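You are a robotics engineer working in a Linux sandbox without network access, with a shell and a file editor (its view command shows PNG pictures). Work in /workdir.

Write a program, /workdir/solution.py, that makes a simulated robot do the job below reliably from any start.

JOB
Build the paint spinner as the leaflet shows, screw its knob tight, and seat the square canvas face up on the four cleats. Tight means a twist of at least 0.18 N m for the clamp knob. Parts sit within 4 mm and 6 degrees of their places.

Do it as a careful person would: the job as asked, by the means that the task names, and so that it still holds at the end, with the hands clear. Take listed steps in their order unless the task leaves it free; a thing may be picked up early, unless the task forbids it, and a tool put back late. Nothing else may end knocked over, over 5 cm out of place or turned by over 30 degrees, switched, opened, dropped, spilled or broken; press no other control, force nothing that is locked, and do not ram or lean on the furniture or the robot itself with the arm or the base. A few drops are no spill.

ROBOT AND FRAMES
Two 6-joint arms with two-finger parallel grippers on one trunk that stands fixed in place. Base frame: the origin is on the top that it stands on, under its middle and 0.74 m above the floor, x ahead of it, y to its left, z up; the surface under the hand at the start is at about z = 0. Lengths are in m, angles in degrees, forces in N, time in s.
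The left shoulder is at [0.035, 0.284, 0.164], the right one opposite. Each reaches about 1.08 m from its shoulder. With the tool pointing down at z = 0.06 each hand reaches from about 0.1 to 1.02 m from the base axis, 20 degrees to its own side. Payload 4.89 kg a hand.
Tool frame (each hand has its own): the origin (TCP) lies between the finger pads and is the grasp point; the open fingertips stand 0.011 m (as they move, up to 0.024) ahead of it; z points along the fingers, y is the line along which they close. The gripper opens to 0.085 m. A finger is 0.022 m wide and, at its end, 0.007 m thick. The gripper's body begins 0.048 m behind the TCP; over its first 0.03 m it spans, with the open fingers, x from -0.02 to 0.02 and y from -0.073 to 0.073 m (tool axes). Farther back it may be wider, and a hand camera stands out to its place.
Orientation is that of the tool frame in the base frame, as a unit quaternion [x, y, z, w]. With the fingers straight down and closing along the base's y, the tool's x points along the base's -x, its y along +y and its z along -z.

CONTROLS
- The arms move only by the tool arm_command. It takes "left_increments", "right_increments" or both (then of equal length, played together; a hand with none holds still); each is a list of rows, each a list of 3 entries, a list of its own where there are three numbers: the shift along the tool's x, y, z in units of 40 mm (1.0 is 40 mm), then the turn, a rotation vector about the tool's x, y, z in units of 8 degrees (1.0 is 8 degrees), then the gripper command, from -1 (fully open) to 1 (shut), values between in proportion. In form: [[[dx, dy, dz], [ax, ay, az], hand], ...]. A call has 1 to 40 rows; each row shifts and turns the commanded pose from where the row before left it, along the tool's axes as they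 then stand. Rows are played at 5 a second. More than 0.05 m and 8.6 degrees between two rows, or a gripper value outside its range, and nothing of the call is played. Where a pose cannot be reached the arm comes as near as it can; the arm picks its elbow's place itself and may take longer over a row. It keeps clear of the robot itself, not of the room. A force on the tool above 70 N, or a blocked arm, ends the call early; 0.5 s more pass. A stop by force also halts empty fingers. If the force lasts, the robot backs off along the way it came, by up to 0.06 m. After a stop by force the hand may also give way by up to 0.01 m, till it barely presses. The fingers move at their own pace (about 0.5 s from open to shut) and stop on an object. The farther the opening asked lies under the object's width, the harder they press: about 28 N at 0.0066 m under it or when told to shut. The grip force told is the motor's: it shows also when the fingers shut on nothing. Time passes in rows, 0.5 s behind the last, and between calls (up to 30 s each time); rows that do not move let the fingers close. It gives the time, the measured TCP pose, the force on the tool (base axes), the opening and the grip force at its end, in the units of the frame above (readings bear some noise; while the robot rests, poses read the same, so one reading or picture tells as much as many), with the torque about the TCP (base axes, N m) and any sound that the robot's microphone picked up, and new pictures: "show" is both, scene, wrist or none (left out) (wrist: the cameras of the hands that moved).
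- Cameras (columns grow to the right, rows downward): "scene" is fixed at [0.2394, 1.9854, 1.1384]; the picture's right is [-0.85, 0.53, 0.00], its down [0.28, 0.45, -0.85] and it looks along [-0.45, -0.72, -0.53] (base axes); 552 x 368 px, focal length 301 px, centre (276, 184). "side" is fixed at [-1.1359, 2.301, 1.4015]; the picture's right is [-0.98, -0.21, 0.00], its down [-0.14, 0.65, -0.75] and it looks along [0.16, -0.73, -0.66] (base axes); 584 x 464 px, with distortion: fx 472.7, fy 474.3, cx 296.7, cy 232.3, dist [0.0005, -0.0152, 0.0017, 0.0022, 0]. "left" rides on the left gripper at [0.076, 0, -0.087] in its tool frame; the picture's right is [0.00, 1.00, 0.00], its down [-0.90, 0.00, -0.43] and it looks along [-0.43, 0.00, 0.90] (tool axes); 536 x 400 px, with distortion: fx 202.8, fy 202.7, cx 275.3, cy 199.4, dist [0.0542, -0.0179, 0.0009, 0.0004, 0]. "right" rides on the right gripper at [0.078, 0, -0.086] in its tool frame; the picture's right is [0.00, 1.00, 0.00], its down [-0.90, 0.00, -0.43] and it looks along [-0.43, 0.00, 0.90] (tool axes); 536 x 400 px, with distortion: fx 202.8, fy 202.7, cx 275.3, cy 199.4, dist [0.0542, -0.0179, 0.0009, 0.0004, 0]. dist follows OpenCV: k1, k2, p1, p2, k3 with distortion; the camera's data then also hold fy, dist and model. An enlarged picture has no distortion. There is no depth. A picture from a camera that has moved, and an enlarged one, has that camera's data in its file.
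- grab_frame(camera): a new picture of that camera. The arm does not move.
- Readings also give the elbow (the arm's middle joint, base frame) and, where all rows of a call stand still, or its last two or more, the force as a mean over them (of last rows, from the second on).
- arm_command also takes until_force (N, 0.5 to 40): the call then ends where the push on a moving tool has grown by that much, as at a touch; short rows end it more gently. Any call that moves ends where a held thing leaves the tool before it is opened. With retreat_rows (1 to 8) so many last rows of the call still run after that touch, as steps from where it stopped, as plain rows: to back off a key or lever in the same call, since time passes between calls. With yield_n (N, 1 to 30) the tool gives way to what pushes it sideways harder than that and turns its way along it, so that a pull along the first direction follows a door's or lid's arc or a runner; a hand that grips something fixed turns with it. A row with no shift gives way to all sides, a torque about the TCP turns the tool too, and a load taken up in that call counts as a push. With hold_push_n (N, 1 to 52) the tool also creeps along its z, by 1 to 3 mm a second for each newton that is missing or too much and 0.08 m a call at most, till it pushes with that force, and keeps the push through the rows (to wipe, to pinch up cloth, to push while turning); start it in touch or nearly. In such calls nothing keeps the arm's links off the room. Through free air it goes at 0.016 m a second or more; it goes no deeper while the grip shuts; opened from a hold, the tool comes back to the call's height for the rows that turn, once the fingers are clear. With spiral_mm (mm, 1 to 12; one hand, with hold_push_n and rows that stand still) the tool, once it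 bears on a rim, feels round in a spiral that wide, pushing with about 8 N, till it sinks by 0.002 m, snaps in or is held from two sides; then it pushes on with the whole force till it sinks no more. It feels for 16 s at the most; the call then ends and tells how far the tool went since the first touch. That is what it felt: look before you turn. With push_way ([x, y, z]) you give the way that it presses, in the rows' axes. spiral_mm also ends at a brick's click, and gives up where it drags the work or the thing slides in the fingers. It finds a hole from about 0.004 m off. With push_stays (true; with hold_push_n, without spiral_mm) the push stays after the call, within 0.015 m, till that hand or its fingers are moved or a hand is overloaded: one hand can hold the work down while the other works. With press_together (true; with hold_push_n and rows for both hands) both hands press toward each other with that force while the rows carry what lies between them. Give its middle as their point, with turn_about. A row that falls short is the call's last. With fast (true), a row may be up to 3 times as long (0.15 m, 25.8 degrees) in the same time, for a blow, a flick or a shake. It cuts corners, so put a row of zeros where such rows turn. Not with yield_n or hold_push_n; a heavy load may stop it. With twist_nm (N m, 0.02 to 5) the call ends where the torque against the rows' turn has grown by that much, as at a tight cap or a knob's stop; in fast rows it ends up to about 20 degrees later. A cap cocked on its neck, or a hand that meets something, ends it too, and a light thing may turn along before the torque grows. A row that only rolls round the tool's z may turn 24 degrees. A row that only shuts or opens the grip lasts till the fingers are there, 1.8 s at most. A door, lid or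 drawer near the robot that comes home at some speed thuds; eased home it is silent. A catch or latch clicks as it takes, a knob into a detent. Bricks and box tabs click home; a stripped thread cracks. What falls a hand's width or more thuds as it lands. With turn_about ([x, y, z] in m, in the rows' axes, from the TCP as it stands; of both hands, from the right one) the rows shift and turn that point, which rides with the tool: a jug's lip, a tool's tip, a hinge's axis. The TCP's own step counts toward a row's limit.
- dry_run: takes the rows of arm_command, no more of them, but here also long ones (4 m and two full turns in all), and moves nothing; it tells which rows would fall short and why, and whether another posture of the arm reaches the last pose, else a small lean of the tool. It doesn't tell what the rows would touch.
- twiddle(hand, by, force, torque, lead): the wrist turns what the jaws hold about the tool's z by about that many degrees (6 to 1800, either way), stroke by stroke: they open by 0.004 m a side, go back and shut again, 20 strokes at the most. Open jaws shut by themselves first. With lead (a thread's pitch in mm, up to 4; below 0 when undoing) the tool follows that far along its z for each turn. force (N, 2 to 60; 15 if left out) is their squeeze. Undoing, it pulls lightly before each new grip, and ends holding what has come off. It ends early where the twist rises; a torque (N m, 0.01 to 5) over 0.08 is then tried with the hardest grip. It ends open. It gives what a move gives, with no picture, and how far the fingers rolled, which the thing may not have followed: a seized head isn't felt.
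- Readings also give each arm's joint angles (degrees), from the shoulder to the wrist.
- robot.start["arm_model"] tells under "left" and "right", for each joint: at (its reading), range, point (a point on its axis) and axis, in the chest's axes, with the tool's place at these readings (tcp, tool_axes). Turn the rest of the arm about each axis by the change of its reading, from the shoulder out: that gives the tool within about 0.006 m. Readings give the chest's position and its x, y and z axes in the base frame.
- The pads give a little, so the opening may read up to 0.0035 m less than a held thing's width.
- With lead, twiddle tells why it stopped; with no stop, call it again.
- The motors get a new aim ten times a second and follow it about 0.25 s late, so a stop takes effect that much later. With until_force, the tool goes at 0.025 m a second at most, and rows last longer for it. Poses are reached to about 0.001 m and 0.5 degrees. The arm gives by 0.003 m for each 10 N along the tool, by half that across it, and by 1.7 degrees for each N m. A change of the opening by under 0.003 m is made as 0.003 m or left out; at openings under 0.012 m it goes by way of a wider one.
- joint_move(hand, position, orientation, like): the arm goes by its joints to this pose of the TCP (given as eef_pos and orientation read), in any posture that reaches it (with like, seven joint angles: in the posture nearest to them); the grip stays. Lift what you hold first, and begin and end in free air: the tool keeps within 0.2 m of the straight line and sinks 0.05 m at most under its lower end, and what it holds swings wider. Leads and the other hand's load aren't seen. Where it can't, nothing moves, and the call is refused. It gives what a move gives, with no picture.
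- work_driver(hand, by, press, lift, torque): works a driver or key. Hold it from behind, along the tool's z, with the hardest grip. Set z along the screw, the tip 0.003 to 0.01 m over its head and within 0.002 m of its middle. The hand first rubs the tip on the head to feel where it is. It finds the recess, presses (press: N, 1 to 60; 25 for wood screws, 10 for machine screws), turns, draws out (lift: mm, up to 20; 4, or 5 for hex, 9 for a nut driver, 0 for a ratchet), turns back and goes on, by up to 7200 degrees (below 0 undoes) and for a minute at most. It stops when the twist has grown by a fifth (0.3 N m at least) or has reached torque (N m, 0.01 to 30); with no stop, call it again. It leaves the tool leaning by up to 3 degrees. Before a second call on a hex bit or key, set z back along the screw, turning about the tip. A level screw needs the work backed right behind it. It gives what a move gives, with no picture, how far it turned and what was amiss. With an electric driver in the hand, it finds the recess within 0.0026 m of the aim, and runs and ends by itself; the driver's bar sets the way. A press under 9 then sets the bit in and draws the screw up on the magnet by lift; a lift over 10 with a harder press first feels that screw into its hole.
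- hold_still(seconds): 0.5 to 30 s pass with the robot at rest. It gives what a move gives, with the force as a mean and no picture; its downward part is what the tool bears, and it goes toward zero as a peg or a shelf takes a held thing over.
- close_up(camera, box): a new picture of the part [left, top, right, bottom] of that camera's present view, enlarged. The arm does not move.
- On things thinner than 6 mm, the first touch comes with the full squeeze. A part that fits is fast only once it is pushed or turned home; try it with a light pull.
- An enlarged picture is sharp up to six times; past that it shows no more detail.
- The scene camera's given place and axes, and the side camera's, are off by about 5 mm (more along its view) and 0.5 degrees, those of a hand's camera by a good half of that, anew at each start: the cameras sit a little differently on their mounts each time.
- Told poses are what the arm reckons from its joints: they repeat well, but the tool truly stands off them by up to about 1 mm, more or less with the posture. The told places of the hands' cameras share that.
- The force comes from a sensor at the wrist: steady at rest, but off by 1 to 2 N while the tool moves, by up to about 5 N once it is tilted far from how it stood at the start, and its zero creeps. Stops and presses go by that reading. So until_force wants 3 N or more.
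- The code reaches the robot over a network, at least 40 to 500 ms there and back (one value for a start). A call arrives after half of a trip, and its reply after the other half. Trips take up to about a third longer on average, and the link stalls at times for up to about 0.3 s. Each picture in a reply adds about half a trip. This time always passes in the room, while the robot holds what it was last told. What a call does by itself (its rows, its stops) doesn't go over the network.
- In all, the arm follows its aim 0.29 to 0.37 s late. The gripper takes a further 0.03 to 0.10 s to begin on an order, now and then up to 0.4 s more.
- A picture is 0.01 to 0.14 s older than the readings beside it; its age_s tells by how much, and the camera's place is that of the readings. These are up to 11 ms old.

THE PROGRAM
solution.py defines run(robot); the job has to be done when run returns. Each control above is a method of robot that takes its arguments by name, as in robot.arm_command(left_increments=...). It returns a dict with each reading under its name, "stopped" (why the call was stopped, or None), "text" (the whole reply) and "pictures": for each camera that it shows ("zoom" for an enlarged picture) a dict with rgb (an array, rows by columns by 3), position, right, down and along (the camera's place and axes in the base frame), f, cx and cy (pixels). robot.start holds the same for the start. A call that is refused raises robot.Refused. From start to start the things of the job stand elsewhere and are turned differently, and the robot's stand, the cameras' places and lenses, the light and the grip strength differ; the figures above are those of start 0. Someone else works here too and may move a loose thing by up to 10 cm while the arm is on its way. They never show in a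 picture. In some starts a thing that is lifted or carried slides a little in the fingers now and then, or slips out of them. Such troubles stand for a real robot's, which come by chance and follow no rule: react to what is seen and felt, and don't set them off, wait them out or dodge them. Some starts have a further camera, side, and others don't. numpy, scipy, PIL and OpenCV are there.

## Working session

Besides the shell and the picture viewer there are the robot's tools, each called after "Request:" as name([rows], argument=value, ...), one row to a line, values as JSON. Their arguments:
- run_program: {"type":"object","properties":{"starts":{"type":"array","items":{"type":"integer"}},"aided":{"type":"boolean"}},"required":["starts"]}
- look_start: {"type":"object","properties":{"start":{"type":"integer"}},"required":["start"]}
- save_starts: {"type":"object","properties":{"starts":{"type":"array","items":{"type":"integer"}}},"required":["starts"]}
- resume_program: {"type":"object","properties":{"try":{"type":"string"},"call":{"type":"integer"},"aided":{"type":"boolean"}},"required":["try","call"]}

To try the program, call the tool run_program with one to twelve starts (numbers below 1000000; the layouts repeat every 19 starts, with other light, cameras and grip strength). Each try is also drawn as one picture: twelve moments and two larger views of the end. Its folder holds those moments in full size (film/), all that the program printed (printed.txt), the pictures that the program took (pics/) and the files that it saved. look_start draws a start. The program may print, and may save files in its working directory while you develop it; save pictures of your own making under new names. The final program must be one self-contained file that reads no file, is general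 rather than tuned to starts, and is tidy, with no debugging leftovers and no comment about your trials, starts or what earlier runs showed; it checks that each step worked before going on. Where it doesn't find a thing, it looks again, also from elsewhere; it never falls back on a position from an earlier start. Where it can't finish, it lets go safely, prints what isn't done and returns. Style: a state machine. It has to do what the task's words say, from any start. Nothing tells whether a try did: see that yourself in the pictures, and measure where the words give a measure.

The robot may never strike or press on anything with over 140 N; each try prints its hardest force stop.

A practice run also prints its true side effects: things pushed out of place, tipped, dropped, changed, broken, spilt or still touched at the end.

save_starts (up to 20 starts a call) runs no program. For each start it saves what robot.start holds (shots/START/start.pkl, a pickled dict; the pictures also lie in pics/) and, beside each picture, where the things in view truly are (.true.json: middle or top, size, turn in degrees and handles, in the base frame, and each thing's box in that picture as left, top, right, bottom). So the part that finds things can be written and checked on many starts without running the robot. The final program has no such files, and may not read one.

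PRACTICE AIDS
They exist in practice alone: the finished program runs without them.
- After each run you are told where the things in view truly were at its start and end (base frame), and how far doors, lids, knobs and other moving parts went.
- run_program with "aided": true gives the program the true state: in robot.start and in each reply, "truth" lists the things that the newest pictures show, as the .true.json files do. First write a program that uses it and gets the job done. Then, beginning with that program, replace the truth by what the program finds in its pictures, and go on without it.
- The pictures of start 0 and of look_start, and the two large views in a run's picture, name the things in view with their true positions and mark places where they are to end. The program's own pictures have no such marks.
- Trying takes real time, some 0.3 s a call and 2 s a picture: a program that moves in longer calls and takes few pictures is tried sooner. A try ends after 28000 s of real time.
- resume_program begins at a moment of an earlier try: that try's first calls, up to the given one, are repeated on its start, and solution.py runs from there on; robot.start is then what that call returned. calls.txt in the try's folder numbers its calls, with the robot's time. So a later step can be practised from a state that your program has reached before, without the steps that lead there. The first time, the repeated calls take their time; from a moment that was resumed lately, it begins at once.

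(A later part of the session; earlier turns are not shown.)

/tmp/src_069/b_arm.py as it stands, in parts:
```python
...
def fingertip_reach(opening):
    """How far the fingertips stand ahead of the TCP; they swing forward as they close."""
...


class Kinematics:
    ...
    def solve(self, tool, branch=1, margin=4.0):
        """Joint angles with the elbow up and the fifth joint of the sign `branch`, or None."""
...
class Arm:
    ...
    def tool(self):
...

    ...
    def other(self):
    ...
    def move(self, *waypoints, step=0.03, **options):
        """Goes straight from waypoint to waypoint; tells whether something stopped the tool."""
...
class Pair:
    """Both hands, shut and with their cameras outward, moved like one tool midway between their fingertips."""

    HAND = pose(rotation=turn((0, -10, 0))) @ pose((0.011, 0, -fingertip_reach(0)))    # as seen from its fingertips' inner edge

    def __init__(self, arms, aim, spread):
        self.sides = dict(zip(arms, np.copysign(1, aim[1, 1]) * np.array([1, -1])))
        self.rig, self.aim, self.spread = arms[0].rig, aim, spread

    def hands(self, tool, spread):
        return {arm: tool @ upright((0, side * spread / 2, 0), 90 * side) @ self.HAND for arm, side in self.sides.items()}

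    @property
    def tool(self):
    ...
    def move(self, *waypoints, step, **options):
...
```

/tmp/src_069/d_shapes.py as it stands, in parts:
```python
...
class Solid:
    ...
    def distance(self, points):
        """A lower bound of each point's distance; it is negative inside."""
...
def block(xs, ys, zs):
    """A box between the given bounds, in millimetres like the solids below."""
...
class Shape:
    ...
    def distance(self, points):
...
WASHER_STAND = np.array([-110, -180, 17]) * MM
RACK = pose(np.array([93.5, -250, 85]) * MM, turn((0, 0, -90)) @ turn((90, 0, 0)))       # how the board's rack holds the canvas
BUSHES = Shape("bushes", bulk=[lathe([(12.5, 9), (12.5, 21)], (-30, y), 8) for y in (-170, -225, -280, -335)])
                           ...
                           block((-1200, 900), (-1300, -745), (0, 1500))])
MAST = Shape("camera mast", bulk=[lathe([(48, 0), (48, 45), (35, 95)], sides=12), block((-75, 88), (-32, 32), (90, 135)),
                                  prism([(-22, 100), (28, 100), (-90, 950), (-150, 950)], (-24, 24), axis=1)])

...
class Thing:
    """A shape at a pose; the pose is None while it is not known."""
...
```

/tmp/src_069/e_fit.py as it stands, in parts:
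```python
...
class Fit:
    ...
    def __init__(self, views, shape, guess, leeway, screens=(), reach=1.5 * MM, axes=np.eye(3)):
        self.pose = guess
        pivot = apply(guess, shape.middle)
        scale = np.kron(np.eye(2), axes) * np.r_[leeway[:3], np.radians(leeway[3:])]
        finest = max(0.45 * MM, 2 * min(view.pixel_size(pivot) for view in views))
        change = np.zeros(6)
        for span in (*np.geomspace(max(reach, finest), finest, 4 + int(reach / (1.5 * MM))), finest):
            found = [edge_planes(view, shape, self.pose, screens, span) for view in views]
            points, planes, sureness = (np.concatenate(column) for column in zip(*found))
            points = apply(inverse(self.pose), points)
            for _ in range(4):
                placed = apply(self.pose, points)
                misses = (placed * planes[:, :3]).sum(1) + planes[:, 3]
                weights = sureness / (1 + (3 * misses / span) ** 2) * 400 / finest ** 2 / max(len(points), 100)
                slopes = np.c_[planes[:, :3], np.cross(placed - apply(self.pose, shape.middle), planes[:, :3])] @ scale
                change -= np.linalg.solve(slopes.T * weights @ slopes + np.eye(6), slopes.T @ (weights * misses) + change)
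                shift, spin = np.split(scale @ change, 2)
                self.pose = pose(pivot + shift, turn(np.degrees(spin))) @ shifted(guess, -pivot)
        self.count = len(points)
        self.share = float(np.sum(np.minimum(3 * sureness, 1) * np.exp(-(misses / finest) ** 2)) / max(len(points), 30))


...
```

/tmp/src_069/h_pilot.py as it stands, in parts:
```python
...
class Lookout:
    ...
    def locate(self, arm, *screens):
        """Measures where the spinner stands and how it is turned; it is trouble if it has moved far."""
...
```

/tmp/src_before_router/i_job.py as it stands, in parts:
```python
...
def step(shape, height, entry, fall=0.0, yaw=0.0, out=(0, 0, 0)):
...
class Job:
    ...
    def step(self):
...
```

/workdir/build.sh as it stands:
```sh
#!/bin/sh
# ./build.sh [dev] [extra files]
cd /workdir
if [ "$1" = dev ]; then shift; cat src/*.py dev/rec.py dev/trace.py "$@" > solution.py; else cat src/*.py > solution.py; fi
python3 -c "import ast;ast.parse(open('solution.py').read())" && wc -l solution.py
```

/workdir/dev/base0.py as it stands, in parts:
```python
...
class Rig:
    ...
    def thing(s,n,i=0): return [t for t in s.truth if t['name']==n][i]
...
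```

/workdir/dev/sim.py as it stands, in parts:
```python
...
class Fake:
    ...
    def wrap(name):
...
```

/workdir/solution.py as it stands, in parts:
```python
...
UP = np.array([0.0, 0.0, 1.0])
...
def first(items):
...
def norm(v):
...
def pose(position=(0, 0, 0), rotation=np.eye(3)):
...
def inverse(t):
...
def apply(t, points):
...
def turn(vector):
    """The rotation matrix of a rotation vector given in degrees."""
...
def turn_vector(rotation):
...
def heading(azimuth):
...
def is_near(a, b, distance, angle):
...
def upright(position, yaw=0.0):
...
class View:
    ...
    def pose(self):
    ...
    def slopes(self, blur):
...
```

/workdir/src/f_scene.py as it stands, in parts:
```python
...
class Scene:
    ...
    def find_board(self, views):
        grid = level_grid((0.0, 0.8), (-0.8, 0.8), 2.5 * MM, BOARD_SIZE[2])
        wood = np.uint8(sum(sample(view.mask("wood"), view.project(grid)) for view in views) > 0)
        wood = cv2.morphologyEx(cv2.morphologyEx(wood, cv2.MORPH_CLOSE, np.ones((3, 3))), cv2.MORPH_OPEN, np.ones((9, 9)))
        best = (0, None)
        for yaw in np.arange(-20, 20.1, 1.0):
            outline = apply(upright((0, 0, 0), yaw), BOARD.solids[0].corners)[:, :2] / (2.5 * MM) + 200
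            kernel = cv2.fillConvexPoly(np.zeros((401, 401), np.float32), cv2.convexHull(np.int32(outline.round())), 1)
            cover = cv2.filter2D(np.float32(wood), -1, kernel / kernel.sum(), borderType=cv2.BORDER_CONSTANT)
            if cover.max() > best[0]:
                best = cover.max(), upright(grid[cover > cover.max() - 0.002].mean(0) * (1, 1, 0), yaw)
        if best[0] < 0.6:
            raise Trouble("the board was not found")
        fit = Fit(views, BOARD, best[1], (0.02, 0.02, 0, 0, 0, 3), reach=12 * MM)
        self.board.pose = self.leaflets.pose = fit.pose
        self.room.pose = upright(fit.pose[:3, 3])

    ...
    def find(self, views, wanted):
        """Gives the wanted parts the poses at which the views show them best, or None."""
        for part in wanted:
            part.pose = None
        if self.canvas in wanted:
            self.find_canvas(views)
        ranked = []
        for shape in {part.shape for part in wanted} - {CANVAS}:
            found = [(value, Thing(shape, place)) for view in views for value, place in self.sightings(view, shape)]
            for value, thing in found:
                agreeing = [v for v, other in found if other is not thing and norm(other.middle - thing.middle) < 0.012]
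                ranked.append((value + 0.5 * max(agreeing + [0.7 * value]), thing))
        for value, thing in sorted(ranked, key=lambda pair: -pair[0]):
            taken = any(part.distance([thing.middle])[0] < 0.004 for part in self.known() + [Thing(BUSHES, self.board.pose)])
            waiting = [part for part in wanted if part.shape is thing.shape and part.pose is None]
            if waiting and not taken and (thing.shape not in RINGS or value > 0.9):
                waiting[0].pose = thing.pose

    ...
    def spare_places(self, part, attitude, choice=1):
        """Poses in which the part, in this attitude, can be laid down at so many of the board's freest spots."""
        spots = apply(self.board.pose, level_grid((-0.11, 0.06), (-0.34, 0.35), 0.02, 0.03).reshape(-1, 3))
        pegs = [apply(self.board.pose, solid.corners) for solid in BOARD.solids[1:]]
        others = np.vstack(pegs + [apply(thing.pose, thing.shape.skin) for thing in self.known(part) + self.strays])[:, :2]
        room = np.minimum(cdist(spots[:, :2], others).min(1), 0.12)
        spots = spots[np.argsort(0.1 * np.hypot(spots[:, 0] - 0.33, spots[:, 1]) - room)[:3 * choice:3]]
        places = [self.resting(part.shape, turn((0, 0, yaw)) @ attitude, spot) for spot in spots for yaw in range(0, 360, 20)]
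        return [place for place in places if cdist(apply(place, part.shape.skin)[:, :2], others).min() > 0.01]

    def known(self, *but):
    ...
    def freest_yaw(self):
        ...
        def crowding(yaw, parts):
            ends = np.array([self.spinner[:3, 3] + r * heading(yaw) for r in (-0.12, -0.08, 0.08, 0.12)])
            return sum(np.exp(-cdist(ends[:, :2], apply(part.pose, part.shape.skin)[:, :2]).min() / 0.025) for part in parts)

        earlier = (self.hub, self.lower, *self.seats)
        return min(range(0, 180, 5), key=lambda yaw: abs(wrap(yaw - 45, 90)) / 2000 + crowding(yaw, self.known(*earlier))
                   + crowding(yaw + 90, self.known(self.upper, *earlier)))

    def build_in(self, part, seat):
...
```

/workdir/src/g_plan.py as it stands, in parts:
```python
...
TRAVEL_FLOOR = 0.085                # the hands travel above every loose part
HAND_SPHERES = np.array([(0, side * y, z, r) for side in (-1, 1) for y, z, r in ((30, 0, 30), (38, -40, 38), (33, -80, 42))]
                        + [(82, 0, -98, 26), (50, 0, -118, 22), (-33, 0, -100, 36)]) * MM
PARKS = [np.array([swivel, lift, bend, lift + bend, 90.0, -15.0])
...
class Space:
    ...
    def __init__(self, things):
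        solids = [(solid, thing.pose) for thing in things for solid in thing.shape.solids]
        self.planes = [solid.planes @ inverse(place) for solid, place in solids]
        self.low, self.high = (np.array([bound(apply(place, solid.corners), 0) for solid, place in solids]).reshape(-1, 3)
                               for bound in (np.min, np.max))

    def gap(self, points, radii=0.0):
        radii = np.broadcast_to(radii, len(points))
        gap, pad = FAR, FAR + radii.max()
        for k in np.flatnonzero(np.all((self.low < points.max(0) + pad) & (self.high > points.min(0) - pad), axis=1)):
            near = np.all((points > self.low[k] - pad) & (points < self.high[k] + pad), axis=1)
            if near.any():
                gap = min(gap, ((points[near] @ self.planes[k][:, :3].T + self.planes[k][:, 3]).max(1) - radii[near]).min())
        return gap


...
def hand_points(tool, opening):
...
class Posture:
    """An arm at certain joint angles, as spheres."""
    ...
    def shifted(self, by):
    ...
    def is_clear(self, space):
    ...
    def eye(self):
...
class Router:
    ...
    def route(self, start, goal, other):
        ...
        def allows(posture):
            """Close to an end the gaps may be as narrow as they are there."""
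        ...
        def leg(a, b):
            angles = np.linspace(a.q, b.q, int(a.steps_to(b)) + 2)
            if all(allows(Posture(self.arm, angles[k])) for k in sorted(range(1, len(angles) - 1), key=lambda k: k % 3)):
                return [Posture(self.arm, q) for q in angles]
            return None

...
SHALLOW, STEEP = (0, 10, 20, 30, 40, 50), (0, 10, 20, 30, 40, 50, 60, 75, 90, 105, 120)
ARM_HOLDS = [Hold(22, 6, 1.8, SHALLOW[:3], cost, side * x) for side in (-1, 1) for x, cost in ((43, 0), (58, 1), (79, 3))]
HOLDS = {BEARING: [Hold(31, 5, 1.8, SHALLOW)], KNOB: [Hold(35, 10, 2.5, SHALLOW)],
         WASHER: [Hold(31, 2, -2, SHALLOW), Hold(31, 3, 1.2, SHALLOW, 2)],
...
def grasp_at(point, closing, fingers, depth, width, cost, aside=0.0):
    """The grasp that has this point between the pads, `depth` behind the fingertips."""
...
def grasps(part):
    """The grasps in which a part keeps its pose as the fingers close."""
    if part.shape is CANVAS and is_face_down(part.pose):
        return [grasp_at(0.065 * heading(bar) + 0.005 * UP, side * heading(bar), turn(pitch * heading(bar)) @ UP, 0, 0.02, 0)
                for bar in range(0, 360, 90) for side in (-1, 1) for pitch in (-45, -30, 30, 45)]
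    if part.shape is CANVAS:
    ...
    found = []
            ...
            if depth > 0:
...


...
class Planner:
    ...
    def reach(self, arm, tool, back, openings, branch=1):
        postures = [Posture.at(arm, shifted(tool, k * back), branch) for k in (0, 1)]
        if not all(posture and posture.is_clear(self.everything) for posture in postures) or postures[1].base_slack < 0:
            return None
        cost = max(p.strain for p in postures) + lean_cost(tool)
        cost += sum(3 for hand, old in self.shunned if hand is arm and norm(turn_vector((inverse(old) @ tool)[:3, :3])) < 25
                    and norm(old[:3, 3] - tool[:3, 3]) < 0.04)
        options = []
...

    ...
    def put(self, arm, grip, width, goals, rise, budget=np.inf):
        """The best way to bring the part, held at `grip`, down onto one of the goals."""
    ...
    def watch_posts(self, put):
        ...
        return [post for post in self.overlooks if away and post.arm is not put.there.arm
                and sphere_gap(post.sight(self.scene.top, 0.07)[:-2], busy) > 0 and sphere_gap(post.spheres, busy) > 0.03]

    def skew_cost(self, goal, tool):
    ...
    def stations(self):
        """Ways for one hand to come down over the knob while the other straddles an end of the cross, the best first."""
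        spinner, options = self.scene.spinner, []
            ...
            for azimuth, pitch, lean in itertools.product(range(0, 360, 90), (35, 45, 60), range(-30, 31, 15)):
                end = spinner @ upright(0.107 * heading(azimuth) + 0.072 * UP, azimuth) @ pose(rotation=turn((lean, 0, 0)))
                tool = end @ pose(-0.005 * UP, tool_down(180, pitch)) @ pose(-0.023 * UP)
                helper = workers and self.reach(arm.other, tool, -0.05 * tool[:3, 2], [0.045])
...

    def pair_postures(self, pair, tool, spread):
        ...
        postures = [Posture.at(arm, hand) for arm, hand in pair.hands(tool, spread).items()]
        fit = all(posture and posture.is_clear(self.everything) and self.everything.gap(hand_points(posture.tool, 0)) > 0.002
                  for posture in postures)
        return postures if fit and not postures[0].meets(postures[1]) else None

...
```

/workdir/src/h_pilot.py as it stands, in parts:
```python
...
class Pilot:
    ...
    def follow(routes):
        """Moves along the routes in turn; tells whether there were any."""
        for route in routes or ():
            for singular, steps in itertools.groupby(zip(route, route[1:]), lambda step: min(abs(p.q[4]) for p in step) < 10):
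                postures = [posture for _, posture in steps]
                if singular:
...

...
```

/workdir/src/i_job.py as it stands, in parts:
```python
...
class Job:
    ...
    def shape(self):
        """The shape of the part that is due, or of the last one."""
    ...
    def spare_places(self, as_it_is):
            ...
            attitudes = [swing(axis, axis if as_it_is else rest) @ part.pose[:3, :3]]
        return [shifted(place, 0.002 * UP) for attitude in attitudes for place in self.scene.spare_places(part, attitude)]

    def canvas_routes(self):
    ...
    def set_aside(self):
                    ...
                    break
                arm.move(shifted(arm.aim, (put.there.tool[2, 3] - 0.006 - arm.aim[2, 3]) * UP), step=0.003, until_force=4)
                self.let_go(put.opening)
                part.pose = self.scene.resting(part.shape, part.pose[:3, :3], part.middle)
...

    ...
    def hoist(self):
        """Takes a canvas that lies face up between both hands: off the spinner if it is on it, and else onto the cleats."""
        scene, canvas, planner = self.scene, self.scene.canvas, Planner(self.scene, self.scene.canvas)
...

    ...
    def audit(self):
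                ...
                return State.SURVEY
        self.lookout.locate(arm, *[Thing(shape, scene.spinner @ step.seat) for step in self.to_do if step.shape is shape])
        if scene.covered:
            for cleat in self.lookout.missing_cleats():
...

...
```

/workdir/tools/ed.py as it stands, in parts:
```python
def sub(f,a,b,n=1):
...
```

```bash
cd /workdir && cat > /tmp/e.py <<'E'
from ed import *
f='src/b_arm.py'
sub(f,'''    HAND = pose(rotation=turn((0, -10, 0))) @ pose((0.011, 0, -fingertip_reach(0)))    # as seen from its fingertips' inner edge
''','''    # A hand's tool frame, as seen from its fingertips' inner edge
    HAND = pose(rotation=turn((0, -10, 0))) @ pose((0.011, 0, -fingertip_reach(0)))
''')
sub(f,'''@ self.HAND for arm, side in self.sides.items()}''','''@ self.HAND
                for arm, side in self.sides.items()}''')
f='src/d_shapes.py'
sub(f,'''@ turn((90, 0, 0)))       # how the board's rack holds the canvas''','''@ turn((90, 0, 0)))   # the canvas in the board's rack''')
sub(f,'''sides=12), block((-75, 88)''','''sides=12),
                                  block((-75, 88)''')
sub('src/e_fit.py','''                change -= np.linalg.solve(slopes.T * weights @ slopes + np.eye(6), slopes.T @ (weights * misses) + change)
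''','''                gradient = slopes.T @ (weights * misses) + change
                change -= np.linalg.solve(slopes.T * weights @ slopes + np.eye(6), gradient)
''')
f='src/f_scene.py'
sub(f,'''        wood = cv2.morphologyEx(cv2.morphologyEx(wood, cv2.MORPH_CLOSE, np.ones((3, 3))), cv2.MORPH_OPEN, np.ones((9, 9)))
''','''        wood = cv2.morphologyEx(wood, cv2.MORPH_CLOSE, np.ones((3, 3)))
        wood = cv2.morphologyEx(wood, cv2.MORPH_OPEN, np.ones((9, 9)))
''')
sub(f,'''            taken = any(part.distance([thing.middle])[0] < 0.004 for part in self.known() + [Thing(BUSHES, self.board.pose)])
''','''            others = self.known() + [Thing(BUSHES, self.board.pose)]
            taken = any(other.distance([thing.middle])[0] < 0.004 for other in others)
''')
sub(f,'''        others = np.vstack(pegs + [apply(thing.pose, thing.shape.skin) for thing in self.known(part) + self.strays])[:, :2]
''','''        skins = [apply(thing.pose, thing.shape.skin) for thing in self.known(part) + self.strays]
        others = np.vstack(pegs + skins)[:, :2]
''')
sub(f,'''@ attitude, spot) for spot in spots for yaw''','''@ attitude, spot)
                  for spot in spots for yaw''')
sub(f,'''            return sum(np.exp(-cdist(ends[:, :2], apply(part.pose, part.shape.skin)[:, :2]).min() / 0.025) for part in parts)

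        earlier = (self.hub, self.lower, *self.seats)
        return min(range(0, 180, 5), key=lambda yaw: abs(wrap(yaw - 45, 90)) / 2000 + crowding(yaw, self.known(*earlier))
                   + crowding(yaw + 90, self.known(self.upper, *earlier)))
''','''            gaps = [cdist(ends[:, :2], apply(part.pose, part.shape.skin)[:, :2]).min() for part in parts]
            return sum(np.exp(-gap / 0.025) for gap in gaps)

        def cost(yaw):
            return (abs(wrap(yaw - 45, 90)) / 2000 + crowding(yaw, self.known(*earlier))
                    + crowding(yaw + 90, self.known(self.upper, *earlier)))

        earlier = (self.hub, self.lower, *self.seats)
        return min(range(0, 180, 5), key=cost)
''')
f='src/g_plan.py'
sub(f,'''for side in (-1, 1) for y, z, r in ((30, 0, 30)''','''for side in (-1, 1)
                         for y, z, r in ((30, 0, 30)''')
sub(f,'''        self.low, self.high = (np.array([bound(apply(place, solid.corners), 0) for solid, place in solids]).reshape(-1, 3)
                               for bound in (np.min, np.max))
''','''        corners = [apply(place, solid.corners) for solid, place in solids]
        self.low = np.reshape([points.min(0) for points in corners], (-1, 3))
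        self.high = np.reshape([points.max(0) for points in corners], (-1, 3))
''')
sub(f,'''                gap = min(gap, ((points[near] @ self.planes[k][:, :3].T + self.planes[k][:, 3]).max(1) - radii[near]).min())
''','''                distances = (points[near] @ self.planes[k][:, :3].T + self.planes[k][:, 3]).max(1)
                gap = min(gap, (distances - radii[near]).min())
''')
sub(f,'''            if all(allows(Posture(self.arm, angles[k])) for k in sorted(range(1, len(angles) - 1), key=lambda k: k % 3)):
''','''            coarse_to_fine = sorted(range(1, len(angles) - 1), key=lambda k: k % 3)
            if all(allows(Posture(self.arm, angles[k])) for k in coarse_to_fine):
''')
sub(f,'''cost, side * x) for side in (-1, 1) for x''','''cost, side * x)
             for side in (-1, 1) for x''')
sub(f,'''        return [grasp_at(0.065 * heading(bar) + 0.005 * UP, side * heading(bar), turn(pitch * heading(bar)) @ UP, 0, 0.02, 0)
                for bar in range(0, 360, 90) for side''','''        return [grasp_at(0.065 * bar + 0.005 * UP, side * bar, turn(pitch * bar) @ UP, 0, 0.02, 0)
                for bar in map(heading, range(0, 360, 90)) for side''')
sub(f,'''if hand is arm and norm(turn_vector((inverse(old) @ tool)[:3, :3])) < 25
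                    and norm(old[:3, 3] - tool[:3, 3]) < 0.04)''','''if hand is arm and is_near(old, tool, 0.04, 25))''')
sub(f,'''[:-2], busy) > 0 and sphere_gap''','''[:-2], busy) > 0
                and sphere_gap''')
sub(f,'''"""Ways for one hand to come down over the knob while the other straddles an end of the cross, the best first."""''','''"""Ways for one hand to come over the knob while the other straddles an end of the cross, the best first."""''')
sub(f,'''                end = spinner @ upright(0.107 * heading(azimuth) + 0.072 * UP, azimuth) @ pose(rotation=turn((lean, 0, 0)))
''','''                end = spinner @ pose(0.107 * heading(azimuth) + 0.072 * UP, turn(azimuth * UP) @ turn((lean, 0, 0)))
''')
sub(f,'''posture.is_clear(self.everything) and self.everything.gap(hand_points(posture.tool, 0)) > 0.002
                  for posture in postures)''','''posture.is_clear(self.everything)
                  and self.everything.gap(hand_points(posture.tool, 0)) > 0.002 for posture in postures)''')
sub('src/h_pilot.py','''        for route in routes or ():
            for singular, steps in itertools.groupby(zip(route, route[1:]), lambda step: min(abs(p.q[4]) for p in step) < 10):
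''','''        def is_singular(step):
            return any(abs(posture.q[4]) < 10 for posture in step)

        for route in routes or ():
            for singular, steps in itertools.groupby(zip(route, route[1:]), is_singular):
''')
f='src/i_job.py'
sub(f,'''0.002 * UP) for attitude in attitudes for place''','''0.002 * UP)
                for attitude in attitudes for place''')
sub(f,'''                arm.move(shifted(arm.aim, (put.there.tool[2, 3] - 0.006 - arm.aim[2, 3]) * UP), step=0.003, until_force=4)
''','''                depth = arm.aim[2, 3] - put.there.tool[2, 3] + 0.006
                arm.move(shifted(arm.aim, -depth * UP), step=0.003, until_force=4)
''')
sub(f,'''"""Takes a canvas that lies face up between both hands: off the spinner if it is on it, and else onto the cleats."""''','''"""Carries a face-up canvas between both hands: off the spinner if it lies on it, else onto the cleats."""''')
sub(f,'''        self.lookout.locate(arm, *[Thing(shape, scene.spinner @ step.seat) for step in self.to_do if step.shape is shape])
''','''        perhaps_there = [Thing(shape, scene.spinner @ step.seat) for step in self.to_do if step.shape is shape]
        self.lookout.locate(arm, *perhaps_there)
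''')
E
PYTHONPATH=tools python3 /tmp/e.py; awk 'length>120{print FILENAME":"FNR": "$0}' src/*.py; ./build.sh; python3 -m pyflakes solution.py 2>&1 | head; export OMP_NUM_THREADS=1 OPENBLAS_NUM_THREADS=1; (timeout 500 python3 dev/sim.py 0-18 2>&1 | cut -c1-220 | tail -22)
```

```text
2497 solution.py
python3.13: No module named pyflakes
0 ok t650 cpu18 ['detour cleat'] 
5 ok t634 cpu15 ['detour cleat'] 
10 ok t598 cpu14 ['detour cleat'] 
14 ok t651 cpu28 ['canvas APPROACH: there is no free way to the spinner for both hands x2'] 
clean 15 of 19 time,cpu [612.2667  14.9333]
```

```bash
cd /workdir && ./build.sh dev
```

```text
2587 solution.py
```

Request:
run_program(starts=[55,56,57,58,59,60,61,62,63,64,65,66])

```text
start 55: the program ran to its end; ended at 976 s after 391 calls; force stops 0; side effects: none; picture: runs/070_start55/film.png
truly, at the start (base frame, m): spinner foot middle [0.438, -0.061, 0.037], turned -91.0 degrees; spinner hub middle [0.15, 0.237, 0.027], turned -125.0 degrees; lower arm middle [0.345, 0.23, 0.015], turned -90.0 degrees; upper arm middle [0.448, 0.257, 0.015], turned -99.0 degrees; canvas cleat middle [0.378, 0.075, 0.033], turned -31.0 degrees; canvas cleat middle [0.368, -0.477, 0.012], turned -162.0 degrees; canvas cleat middle [0.492, -0.357, 0.033], turned -172.0 degrees; canvas cleat middle [0.497, -0.267, 0.033], turned 95.0 degrees; square canvas middle [0.44, -0.285, 0.085], turned -90.0 degrees; clamp knob middle [0.298, -0.032, 0.017], turned -155.0 degrees; spinner leaflet middle [0.637, -0.071, 0.133], turned -91.0 degrees; mailer leaflet middle [0.624, 0.485, 0.133], turned -90.0 degrees; spinner board middle [0.355, -0.035, 0.017], turned -90.0 degrees
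truly, at the end (base frame, m): spinner foot middle [0.438, -0.061, 0.037], turned -91.0 degrees; thrust bearing middle [0.438, -0.061, 0.038], turned 98.0 degrees; spinner hub middle [0.438, -0.061, 0.073], turned -137.0 degrees; lower arm middle [0.438, -0.061, 0.081], turned -46.0 degrees; upper arm middle [0.438, -0.061, 0.081], turned 42.0 degrees; canvas cleat middle [0.387, -0.108, 0.1], turned 75.0 degrees; canvas cleat middle [0.486, -0.11, 0.1], turned -86.0 degrees; square canvas middle [0.439, -0.061, 0.122], turned 88.0 degrees
CHECK: the hub does not sit in its place
The spinner is built, its knob is tight and the canvas is seated.

start 56: the program ran to its end; ended at 979 s after 380 calls; force stops 0; side effects: none; picture: runs/070_start56/film.png
truly, at the start (base frame, m): spinner foot middle [0.321, -0.091, 0.037], turned 13.0 degrees; thrust bearing middle [0.135, 0.046, 0.005], turned 169.0 degrees; spinner hub middle [0.26, 0.135, 0.039], turned -27.0 degrees; lower arm middle [0.32, 0.297, 0.015], turned -126.0 degrees; upper arm middle [0.449, 0.286, 0.015], turned 101.0 degrees; brass washer middle [0.245, -0.215, 0.019], turned -90.0 degrees; canvas cleat middle [0.482, -0.088, 0.033], turned -36.0 degrees; canvas cleat middle [0.432, -0.394, 0.033], turned -89.0 degrees; canvas cleat middle [0.485, -0.349, 0.033], turned 27.0 degrees; canvas cleat middle [0.385, -0.421, 0.033], turned -61.0 degrees; square canvas middle [0.44, -0.285, 0.085], turned -90.0 degrees; clamp knob middle [0.098, -0.104, 0.008], turned -114.0 degrees; spinner leaflet middle [0.63, -0.035, 0.133], turned -90.0 degrees; spinner board middle [0.355, -0.035, 0.017], turned -90.0 degrees; mailer leaflet middle [0.624, 0.485, 0.133], turned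 -90.0 degrees
truly, at the end (base frame, m): spinner foot middle [0.321, -0.091, 0.037], turned 13.0 degrees; thrust bearing middle [0.321, -0.09, 0.038], turned 128.0 degrees; spinner hub middle [0.321, -0.091, 0.073], turned -67.0 degrees; lower arm middle [0.321, -0.091, 0.081], turned -67.0 degrees; upper arm middle [0.321, -0.091, 0.081], turned -156.0 degrees; brass washer middle [0.321, -0.091, 0.089], turned -79.0 degrees; canvas cleat middle [0.384, -0.063, 0.1], turned 75.0 degrees; canvas cleat middle [0.257, -0.119, 0.1], turned 116.0 degrees; canvas cleat middle [0.348, -0.154, 0.1], turned -21.0 degrees; square canvas middle [0.321, -0.091, 0.122], turned -21.0 degrees; clamp knob middle [0.321, -0.091, 0.099], turned -162.0 degrees
The spinner is built, its knob is tight and the canvas is seated.

start 57: the program ran to its end; ended at 1088 s after 393 calls; force stops 0; side effects: none; picture: runs/070_start57/film.png
truly, at the start (base frame, m): spinner foot middle [0.404, -0.049, 0.037], turned 136.0 degrees; spinner hub middle [0.239, 0.3, 0.039], turned 38.0 degrees; lower arm middle [0.484, 0.207, 0.015], turned -96.0 degrees; upper arm middle [0.405, 0.23, 0.015], turned -90.0 degrees; canvas cleat middle [0.491, -0.198, 0.033], turned 113.0 degrees; canvas cleat middle [0.381, -0.429, 0.033], turned 124.0 degrees; canvas cleat middle [0.387, -0.306, 0.033], turned -112.0 degrees; square canvas middle [0.44, -0.285, 0.085], turned -90.0 degrees; spinner leaflet middle [0.63, -0.035, 0.133], turned -90.0 degrees; spinner board middle [0.355, -0.035, 0.017], turned -90.0 degrees; mailer leaflet middle [0.624, 0.485, 0.133], turned -90.0 degrees
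truly, at the end (base frame, m): spinner foot middle [0.404, -0.049, 0.037], turned 136.0 degrees; thrust bearing middle [0.404, -0.05, 0.038], turned 27.0 degrees; spinner hub middle [0.404, -0.049, 0.073], turned -29.0 degrees; lower arm middle [0.404, -0.049, 0.081], turned -27.0 degrees; upper arm middle [0.404, -0.049, 0.081], turned -119.0 degrees; canvas cleat middle [0.465, -0.081, 0.1], turned -169.0 degrees; canvas cleat middle [0.438, 0.012, 0.1], turned -108.0 degrees; square canvas middle [0.404, -0.049, 0.122], turned 16.0 degrees
The spinner is built, its knob is tight and the canvas is seated.

start 58: the program ran to its end; ended at 873 s after 382 calls; force stops 0; side effects: none; picture: runs/070_start58/film.png
truly, at the start (base frame, m): spinner foot middle [0.379, -0.049, 0.037], turned 92.0 degrees; thrust bearing middle [0.308, -0.15, 0.014], turned 74.0 degrees; spinner hub middle [0.207, -0.002, 0.039], turned -85.0 degrees; lower arm middle [0.344, 0.205, 0.015], turned 91.0 degrees; upper arm middle [0.429, 0.235, 0.015], turned -105.0 degrees; canvas cleat middle [0.401, -0.191, 0.033], turned 167.0 degrees; canvas cleat middle [0.318, -0.419, 0.033], turned -146.0 degrees; canvas cleat middle [0.457, -0.387, 0.033], turned 89.0 degrees; canvas cleat middle [0.403, -0.261, 0.033], turned 82.0 degrees; square canvas middle [0.44, -0.285, 0.085], turned -90.0 degrees; spinner leaflet middle [0.633, -0.065, 0.133], turned -90.0 degrees; spinner board middle [0.355, -0.035, 0.017], turned -90.0 degrees; mailer leaflet middle [0.624, 0.485, 0.133], turned -90.0 degrees
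truly, at the end (base frame, m): spinner foot middle [0.379, -0.049, 0.037], turned 92.0 degrees; thrust bearing middle [0.379, -0.048, 0.038], turned 80.0 degrees; spinner hub middle [0.379, -0.048, 0.073], turned -125.0 degrees; lower arm middle [0.379, -0.049, 0.081], turned 145.0 degrees; upper arm middle [0.379, -0.049, 0.081], turned -124.0 degrees; canvas cleat middle [0.437, -0.088, 0.1], turned -108.0 degrees; canvas cleat middle [0.34, -0.106, 0.1], turned 46.0 degrees; square canvas middle [0.38, -0.048, 0.122], turned 101.0 degrees
The spinner is built, its knob is tight and the canvas is seated.

start 59: the program ran to its end; ended at 849 s after 374 calls; force stops 0; side effects: none; picture: runs/070_start59/film.png
truly, at the start (base frame, m): spinner foot middle [0.37, 0.057, 0.037], turned 77.0 degrees; thrust bearing middle [0.301, 0.206, 0.014], turned -159.0 degrees; spinner hub middle [0.2, 0.135, 0.039], turned -60.0 degrees; lower arm middle [0.321, 0.392, 0.015], turned -89.0 degrees; upper arm middle [0.417, 0.415, 0.015], turned -72.0 degrees; brass washer middle [0.245, -0.115, 0.019], turned -90.0 degrees; canvas cleat middle [0.325, -0.105, 0.034], turned -90.0 degrees; canvas cleat middle [0.5, -0.167, 0.033], turned 87.0 degrees; canvas cleat middle [0.424, -0.307, 0.033], turned -85.0 degrees; canvas cleat middle [0.399, -0.229, 0.033], turned 13.0 degrees; square canvas middle [0.44, -0.185, 0.085], turned -90.0 degrees; clamp knob middle [0.178, -0.237, 0.01], turned 49.0 degrees; spinner leaflet middle [0.63, 0.065, 0.133], turned -90.0 degrees; mailer leaflet middle [0.624, 0.585, 0.133], turned -90.0 degrees; spinner board middle [0.355, 0.065, 0.017], turned -90.0 degrees
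truly, at the end (base frame, m): spinner foot middle [0.37, 0.057, 0.037], turned 77.0 degrees; thrust bearing middle [0.37, 0.057, 0.038], turned -180.0 degrees; spinner hub middle [0.37, 0.057, 0.073], turned -53.0 degrees; lower arm middle [0.369, 0.057, 0.081], turned -53.0 degrees; upper arm middle [0.369, 0.056, 0.081], turned 38.0 degrees; brass washer middle [0.369, 0.057, 0.089], turned -135.0 degrees; canvas cleat middle [0.315, 0.013, 0.1], turned 22.0 degrees; canvas cleat middle [0.411, 0.002, 0.1], turned 9.0 degrees; canvas cleat middle [0.424, 0.099, 0.1], turned -22.0 degrees; square canvas middle [0.37, 0.056, 0.122], turned 173.0 degrees; clamp knob middle [0.37, 0.057, 0.099], turned 139.0 degrees
The spinner is built, its knob is tight and the canvas is seated.

start 60: the program ran to its end; ended at 905 s after 383 calls; force stops 0; side effects: none; picture: runs/070_start60/film.png
truly, at the start (base frame, m): spinner foot middle [0.358, 0.081, 0.037], turned 131.0 degrees; spinner hub middle [0.172, 0.28, 0.039], turned 143.0 degrees; lower arm middle [0.275, 0.314, 0.015], turned -85.0 degrees; upper arm middle [0.419, 0.318, 0.015], turned 93.0 degrees; canvas cleat middle [0.41, -0.118, 0.033], turned -117.0 degrees; canvas cleat middle [0.434, -0.222, 0.033], turned 54.0 degrees; square canvas middle [0.39, -0.235, 0.085], turned -90.0 degrees; spinner leaflet middle [0.585, -0.007, 0.133], turned -91.0 degrees; mailer leaflet middle [0.574, 0.535, 0.133], turned -90.0 degrees; spinner board middle [0.305, 0.015, 0.017], turned -90.0 degrees
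truly, at the end (base frame, m): spinner foot middle [0.358, 0.081, 0.037], turned 131.0 degrees; thrust bearing middle [0.358, 0.082, 0.038], turned -127.0 degrees; spinner hub middle [0.358, 0.082, 0.073], turned 145.0 degrees; lower arm middle [0.358, 0.081, 0.081], turned -35.0 degrees; upper arm middle [0.358, 0.081, 0.081], turned -124.0 degrees; canvas cleat middle [0.396, 0.139, 0.1], turned -85.0 degrees; square canvas middle [0.358, 0.081, 0.122], turned -169.0 degrees
The spinner is built, its knob is tight and the canvas is seated.

start 61: the program ran to its end; ended at 865 s after 387 calls; force stops 0; side effects: none; picture: runs/070_start61/film.png
truly, at the start (base frame, m): spinner foot middle [0.32, 0.065, 0.037], turned -90.0 degrees; spinner hub middle [0.204, 0.37, 0.039], turned -35.0 degrees; lower arm middle [0.346, 0.432, 0.015], turned 75.0 degrees; upper arm middle [0.445, 0.376, 0.015], turned -86.0 degrees; canvas cleat middle [0.461, 0.167, 0.033], turned -105.0 degrees; canvas cleat middle [0.402, -0.254, 0.033], turned 4.0 degrees; canvas cleat middle [0.494, -0.184, 0.033], turned -19.0 degrees; canvas cleat middle [0.375, -0.308, 0.033], turned 175.0 degrees; square canvas middle [0.44, -0.185, 0.085], turned -90.0 degrees; clamp knob middle [0.206, 0.042, 0.017], turned -63.0 degrees; spinner leaflet middle [0.63, 0.065, 0.133], turned -90.0 degrees; mailer leaflet middle [0.624, 0.585, 0.133], turned -90.0 degrees; spinner board middle [0.355, 0.065, 0.017], turned -90.0 degrees
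truly, at the end (base frame, m): spinner foot middle [0.32, 0.065, 0.037], turned -90.0 degrees; thrust bearing middle [0.32, 0.065, 0.038], turned 0.0 degrees; spinner hub middle [0.32, 0.066, 0.073], turned 148.0 degrees; lower arm middle [0.32, 0.065, 0.081], turned -31.0 degrees; upper arm middle [0.32, 0.065, 0.081], turned -121.0 degrees; canvas cleat middle [0.356, 0.125, 0.1], turned -1.0 degrees; canvas cleat middle [0.379, 0.03, 0.1], turned -94.0 degrees; square canvas middle [0.321, 0.066, 0.122], turned -166.0 degrees; clamp knob middle [0.32, 0.066, 0.099], turned 66.0 degrees
The spinner is built, its knob is tight and the canvas is seated.

start 62: the program ran to its end; ended at 913 s after 408 calls; force stops 0; side effects: none; picture: runs/070_start62/film.png
truly, at the start (base frame, m): spinner foot middle [0.271, -0.031, 0.037], turned 163.0 degrees; spinner hub middle [0.073, 0.1, 0.03], turned 37.0 degrees; lower arm middle [0.295, 0.28, 0.015], turned -90.0 degrees; upper arm middle [0.355, 0.28, 0.015], turned -90.0 degrees; canvas cleat middle [0.403, 0.008, 0.033], turned 45.0 degrees; canvas cleat middle [0.465, -0.274, 0.033], turned -21.0 degrees; square canvas middle [0.39, -0.235, 0.085], turned -90.0 degrees; spinner leaflet middle [0.58, 0.015, 0.133], turned -90.0 degrees; mailer leaflet middle [0.573, 0.535, 0.133], turned -90.0 degrees
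truly, at the end (base frame, m): spinner foot middle [0.271, -0.031, 0.037], turned 163.0 degrees; thrust bearing middle [0.271, -0.031, 0.038], turned 72.0 degrees; spinner hub middle [0.271, -0.031, 0.073], turned 168.0 degrees; lower arm middle [0.272, -0.031, 0.081], turned 169.0 degrees; upper arm middle [0.271, -0.031, 0.081], turned -101.0 degrees; canvas cleat middle [0.204, -0.017, 0.1], turned 106.0 degrees; canvas cleat middle [0.285, 0.037, 0.1], turned 105.0 degrees; square canvas middle [0.271, -0.031, 0.122], turned -146.0 degrees
GRASP: the fingers did not close on the lower arm as they should
APPROACH: the lower arm is not where it was
The spinner is built, its knob is tight and the canvas is seated.

start 63: the program ran to its end; ended at 1015 s after 414 calls; force stops 0; side effects: none; picture: runs/070_start63/film.png
truly, at the start (base frame, m): spinner foot middle [0.425, 0.056, 0.037], turned -18.0 degrees; spinner hub middle [0.194, 0.357, 0.039], turned -55.0 degrees; lower arm middle [0.335, 0.33, 0.015], turned -90.0 degrees; upper arm middle [0.41, 0.391, 0.015], turned -89.0 degrees; canvas cleat middle [0.384, -0.147, 0.033], turned 106.0 degrees; canvas cleat middle [0.388, -0.194, 0.033], turned 80.0 degrees; canvas cleat middle [0.408, -0.317, 0.033], turned 14.0 degrees; canvas cleat middle [0.336, -0.237, 0.033], turned -156.0 degrees; square canvas middle [0.43, -0.185, 0.085], turned -90.0 degrees; mailer leaflet middle [0.623, 0.585, 0.133], turned -90.0 degrees; spinner leaflet middle [0.635, 0.044, 0.133], turned -89.0 degrees; spinner board middle [0.345, 0.065, 0.017], turned -90.0 degrees
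truly, at the end (base frame, m): spinner foot middle [0.425, 0.056, 0.037], turned -18.0 degrees; thrust bearing middle [0.425, 0.055, 0.038], turned -15.0 degrees; spinner hub middle [0.425, 0.055, 0.073], turned -47.0 degrees; lower arm middle [0.425, 0.055, 0.081], turned -136.0 degrees; upper arm middle [0.425, 0.055, 0.081], turned -46.0 degrees; canvas cleat middle [0.475, 0.103, 0.1], turned -41.0 degrees; square canvas middle [0.426, 0.055, 0.122], turned 89.0 degrees
GRASP: the fingers did not close on the cleat as they should
APPROACH: the cleat is not where it was
APPROACH: the cleat lies otherwise than it seemed to
The spinner is built, its knob is tight and the canvas is seated.

start 64: the program ran to its end; ended at 931 s after 433 calls; force stops 0; side effects: none; picture: runs/070_start64/film.png
truly, at the start (base frame, m): spinner foot middle [0.27, 0.015, 0.037], turned -90.0 degrees; spinner hub middle [0.156, 0.205, 0.039], turned -168.0 degrees; lower arm middle [0.295, 0.28, 0.015], turned -90.0 degrees; upper arm middle [0.38, 0.264, 0.015], turned 101.0 degrees; canvas cleat middle [0.398, 0.038, 0.033], turned 103.0 degrees; canvas cleat middle [0.465, -0.29, 0.033], turned -68.0 degrees; square canvas middle [0.39, -0.235, 0.085], turned -90.0 degrees; spinner leaflet middle [0.585, -0.008, 0.133], turned -90.0 degrees; mailer leaflet middle [0.574, 0.535, 0.133], turned -90.0 degrees; spinner board middle [0.305, 0.015, 0.017], turned -90.0 degrees
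truly, at the end (base frame, m): spinner foot middle [0.27, 0.015, 0.037], turned -90.0 degrees; thrust bearing middle [0.271, 0.015, 0.038], turned -149.0 degrees; spinner hub middle [0.27, 0.015, 0.073], turned -130.0 degrees; lower arm middle [0.27, 0.015, 0.081], turned -39.0 degrees; upper arm middle [0.27, 0.015, 0.081], turned -129.0 degrees; canvas cleat middle [0.217, 0.058, 0.1], turned 36.0 degrees; canvas cleat middle [0.226, -0.039, 0.1], turned -97.0 degrees; square canvas middle [0.27, 0.015, 0.122], turned -174.0 degrees
APPROACH: the bearing lies otherwise than it seemed to
INSERT: the washer did not go onto its seat
APPROACH: the cleat is not where it was
The spinner is built, its knob is tight and the canvas is seated.

start 65: the program ran to its end; ended at 948 s after 381 calls; force stops 0; side effects: none; picture: runs/070_start65/film.png
truly, at the start (base frame, m): spinner foot middle [0.329, 0.129, 0.037], turned 126.0 degrees; spinner hub middle [0.193, 0.395, 0.039], turned 105.0 degrees; lower arm middle [0.321, 0.394, 0.015], turned -88.0 degrees; upper arm middle [0.405, 0.417, 0.015], turned -73.0 degrees; canvas cleat middle [0.476, 0.164, 0.033], turned 105.0 degrees; canvas cleat middle [0.375, -0.27, 0.033], turned -16.0 degrees; canvas cleat middle [0.415, -0.319, 0.033], turned 149.0 degrees; canvas cleat middle [0.361, -0.325, 0.033], turned 116.0 degrees; square canvas middle [0.44, -0.185, 0.085], turned -90.0 degrees; mailer leaflet middle [0.624, 0.585, 0.133], turned -90.0 degrees; spinner leaflet middle [0.63, 0.065, 0.133], turned -90.0 degrees; spinner board middle [0.355, 0.065, 0.017], turned -90.0 degrees
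truly, at the end (base frame, m): spinner foot middle [0.329, 0.129, 0.037], turned 126.0 degrees; thrust bearing middle [0.329, 0.13, 0.038], turned 92.0 degrees; spinner hub middle [0.329, 0.129, 0.073], turned 55.0 degrees; lower arm middle [0.329, 0.129, 0.081], turned -33.0 degrees; upper arm middle [0.329, 0.13, 0.081], turned 55.0 degrees; canvas cleat middle [0.368, 0.186, 0.1], turned -171.0 degrees; canvas cleat middle [0.386, 0.091, 0.1], turned 144.0 degrees; canvas cleat middle [0.289, 0.074, 0.1], turned 100.0 degrees; square canvas middle [0.328, 0.131, 0.122], turned -170.0 degrees
The spinner is built, its knob is tight and the canvas is seated.

start 66: the program ran to its end; ended at 886 s after 305 calls; force stops 0; side effects: none; picture: runs/070_start66/film.png
truly, at the start (base frame, m): spinner foot middle [0.402, 0.075, 0.037], turned -179.0 degrees; thrust bearing middle [0.174, 0.421, 0.014], turned -111.0 degrees; spinner hub middle [0.203, 0.095, 0.039], turned -47.0 degrees; lower arm middle [0.295, 0.33, 0.015], turned -90.0 degrees; upper arm middle [0.393, 0.343, 0.015], turned 107.0 degrees; canvas cleat middle [0.325, -0.219, 0.033], turned -151.0 degrees; canvas cleat middle [0.324, -0.292, 0.033], turned -167.0 degrees; square canvas middle [0.39, -0.185, 0.085], turned -90.0 degrees; spinner leaflet middle [0.585, 0.057, 0.133], turned -90.0 degrees; spinner board middle [0.305, 0.065, 0.017], turned -90.0 degrees; mailer leaflet middle [0.574, 0.585, 0.133], turned -90.0 degrees
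truly, at the end (base frame, m): spinner foot middle [0.402, 0.075, 0.037], turned -179.0 degrees; thrust bearing middle [0.174, 0.421, 0.014], turned -111.0 degrees; spinner hub middle [0.203, 0.095, 0.039], turned -47.0 degrees; lower arm middle [0.295, 0.33, 0.015], turned -90.0 degrees; upper arm middle [0.393, 0.343, 0.015], turned 107.0 degrees; brass washer middle [0.195, -0.115, 0.019], turned -90.0 degrees; canvas cleat middle [0.285, -0.033, 0.033], turned 169.0 degrees; canvas cleat middle [0.311, -0.34, 0.033], turned 146.0 degrees; canvas cleat middle [0.325, -0.219, 0.033], turned -151.0 degrees; canvas cleat middle [0.324, -0.292, 0.033], turned -167.0 degrees; square canvas middle [0.39, -0.185, 0.085], turned -90.0 degrees; clamp knob middle [0.106, 0.086, 0.008], turned 102.0 degrees
GRASP: the fingers met something on their way to the bearing
GRASP: the fingers met something on their way to the bearing
GRASP: the fingers met something on their way to the bearing
APPROACH: the bearing is not where it was
APPROACH: the bearing is not where it was
APPROACH: the bearing is not where it was
APPROACH: the bearing is not where it was
APPROACH: the bearing is not where it was
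GRASP: the fingers met something on their way to the bearing
APPROACH: the bearing is not where it was
APPROACH: the bearing is not where it was
APPROACH: the bearing is not where it was
APPROACH: the bearing is not where it was
Not done: slide the bearing onto the spindle; set the hub on the bearing; lay the lower arm into the hub; lay the upper arm across it; put the washer on the stud; start the knob on the stud; screw the knob tight; put in a cleat; put in a cleat; put in a cleat; put in a cleat; seat the canvas
```

```bash
cd /workdir; grep -v "^RECOVER\|^PLAN\|^APPROACH\|^GRASP\|^SURVEY" runs/070_start66/log.txt | cut -c1-150 | sed -n 3,46p; cat dev/raw.py | head -20
```

```text
    calibrate v13 sh 0.99  foot [401.4  74.9  37. ] t0 y0 
    calibrate v19 sh 0.99  foot [402.   75.7  37. ] t0 y0 
     [('bearing', ([170, 424, 5], 0)), ('hub', ([202, 95, 39], 0)), ('lower arm', ([294, 330, 15], 0)), ('upper arm', ([392, 343, 15], 0)), ('washer',
    plan right detour cost 10.7+3.2 lean 50/50 w 31 [61. 73. 27. 71. 47. 52.] [31. 34. 95. 79. 95. -4.]
    inspect v20 sh 0.52 True bearing [170.1 420.8   5. ] t0 y-0 
  #53 arm_com right {'until_force': 5} [0.1876, 0.4202, 0.0317] F [0.6, 2.0, 1.1] w 0.0493 TOUCH 
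TROUBLE grasp the fingers met something on their way to the bearing
    plan left detour cost 5.0+2.9 lean 44/44 w 31 [-26.  -3. 149. 104. 108. -19.] [33. 38. 90. 96. 56. 43.]
    inspect v21 sh 0.52 True bearing [170.9 420.7   5. ] t0 y-0 
  #63 arm_com left {'until_force': 5} [0.1941, 0.421, 0.0314] F [-1.6, -1.5, 0.4] w 0.0505 TOUCH 
TROUBLE grasp the fingers met something on their way to the bearing
    plan right detour cost 12.9+3.2 lean 50/50 w 31 [60. 66. 42. 85. 44. 60.] [29. 34. 96. 79. 91. -1.]
    inspect v22 sh 0.51 True bearing [169.4 421.5   5. ] t0 y-0 
  #70 arm_com right {'until_force': 5} [0.1874, 0.4179, 0.0317] F [0.3, 2.4, 0.5] w 0.0493 TOUCH 
TROUBLE grasp the fingers met something on their way to the bearing
    plan right detour cost 6.3+1.8 lean 29/29 w 31 [  65.   65.   37.   88.   63. -118.] [ 47.  15. 133. 149. 120.  87.]
    inspect v24 sh 0.49 False bearing None 
TROUBLE approach the bearing is not where it was
     [('bearing', ([169, 423, 5], 0)), ('hub', ([202, 95, 39], 0)), ('lower arm', ([294, 330, 15], 0)), ('upper arm', ([392, 343, 15], 0)), ('washer',
    plan right detour cost 12.2+2.5 lean 40/40 w 31 [  64.   71.   28.   76.   56. -125.] [ 48.  20. 142. 181. 126.  60.]
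    inspect v34 sh 0.51 False bearing None 
TROUBLE approach the bearing is not where it was
     [('bearing', ([170, 423, 5], 0)), ('hub', ([202, 95, 39], 0)), ('lower arm', ([294, 330, 15], 0)), ('upper arm', ([392, 343, 15], 0)), ('washer',
    plan right detour cost 15.2+2.6 lean 40/40 w 31 [64. 71. 27. 75. 56. 54.] [ 45.  24. 110.  95.  76.  17.]
    inspect v44 sh 0.49 False bearing None 
TROUBLE approach the bearing is not where it was
     [('bearing', ([170, 423, 5], 0)), ('hub', ([202, 95, 39], 0)), ('lower arm', ([294, 330, 15], 0)), ('upper arm', ([392, 343, 15], 0)), ('washer',
    plan right detour cost 15.2+2.5 lean 40/40 w 31 [  64.   70.   29.   77.   55. -125.] [ 48.  20. 142. 180. 126.  61.]
    inspect v54 sh 0.51 False bearing None 
TROUBLE approach the bearing is not where it was
     [('bearing', ([170, 423, 5], 0)), ('hub', ([202, 95, 39], 0)), ('lower arm', ([294, 330, 15], 0)), ('upper arm', ([393, 343, 15], 0)), ('washer',
    plan left detour cost 5.3+1.7 lean 29/29 w 31 [-31. -22. 157. 110. 107. 148.] [ 43.  25. 127. 181.  80. -18.]
    inspect v64 sh 0.87 False bearing [168.1 421.3   5. ] t0 y-0 
TROUBLE approach the bearing is not where it was
    plan left detour cost 8.0+2.9 lean 45/44 w 31 [-27.  -3. 149. 104. 108. -20.] [33. 37. 90. 97. 56. 43.]
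    inspect v65 sh 0.59 True bearing [171.5 420.6   5. ] t0 y-0 
  #184 arm_com left {'until_force': 5} [0.1954, 0.4207, 0.0314] F [-2.0, -1.0, 0.4] w 0.0505 TOUCH 
TROUBLE grasp the fingers met something on their way to the bearing
    plan right  cost 18.8+3.3 lean 50/50 w 31 [60. 66. 43. 86. 44. 61.] [ 52.  53.  58.  64. 111. -19.]
    inspect v67 sh 0.54 False bearing None 
TROUBLE approach the bearing is not where it was
     [('bearing', ([170, 420, 5], 0)), ('hub', ([203, 95, 39], 0)), ('lower arm', ([294, 331, 15], 0)), ('upper arm', ([392, 345, 15], 0)), ('washer',
    plan right  cost 21.9+3.3 lean 50/49 w 31 [61. 66. 40. 83. 44. 59.] [ 52.  52.  59.  65. 112. -20.]
    inspect v84 sh 0.51 False bearing None 
"""python3 dev/raw.py 41_10:7,8,under 4x400 -> /tmp/m.png (plain views)"""
import sys; sys.path.insert(0,'/workdir/dev')
from show import *
ims=[]; cols,w=4,400
for a in sys.argv[1:]:
    if ':' not in a: cols,w=map(int,a.split('x')); continue
    run,sel=a.split(':'); sel=sel.split(',')
    ims+=[label(cv2.imdecode(r['pic']['rgb'],1)[...,::-1].copy(),'%s v%d'%(run,r['i'])) for r in load_views(rundir(run)) if str(r['i']) in sel or r['tag'] in sel]
cv2.imwrite('/tmp/m.png',mont(ims,cols,w))
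```

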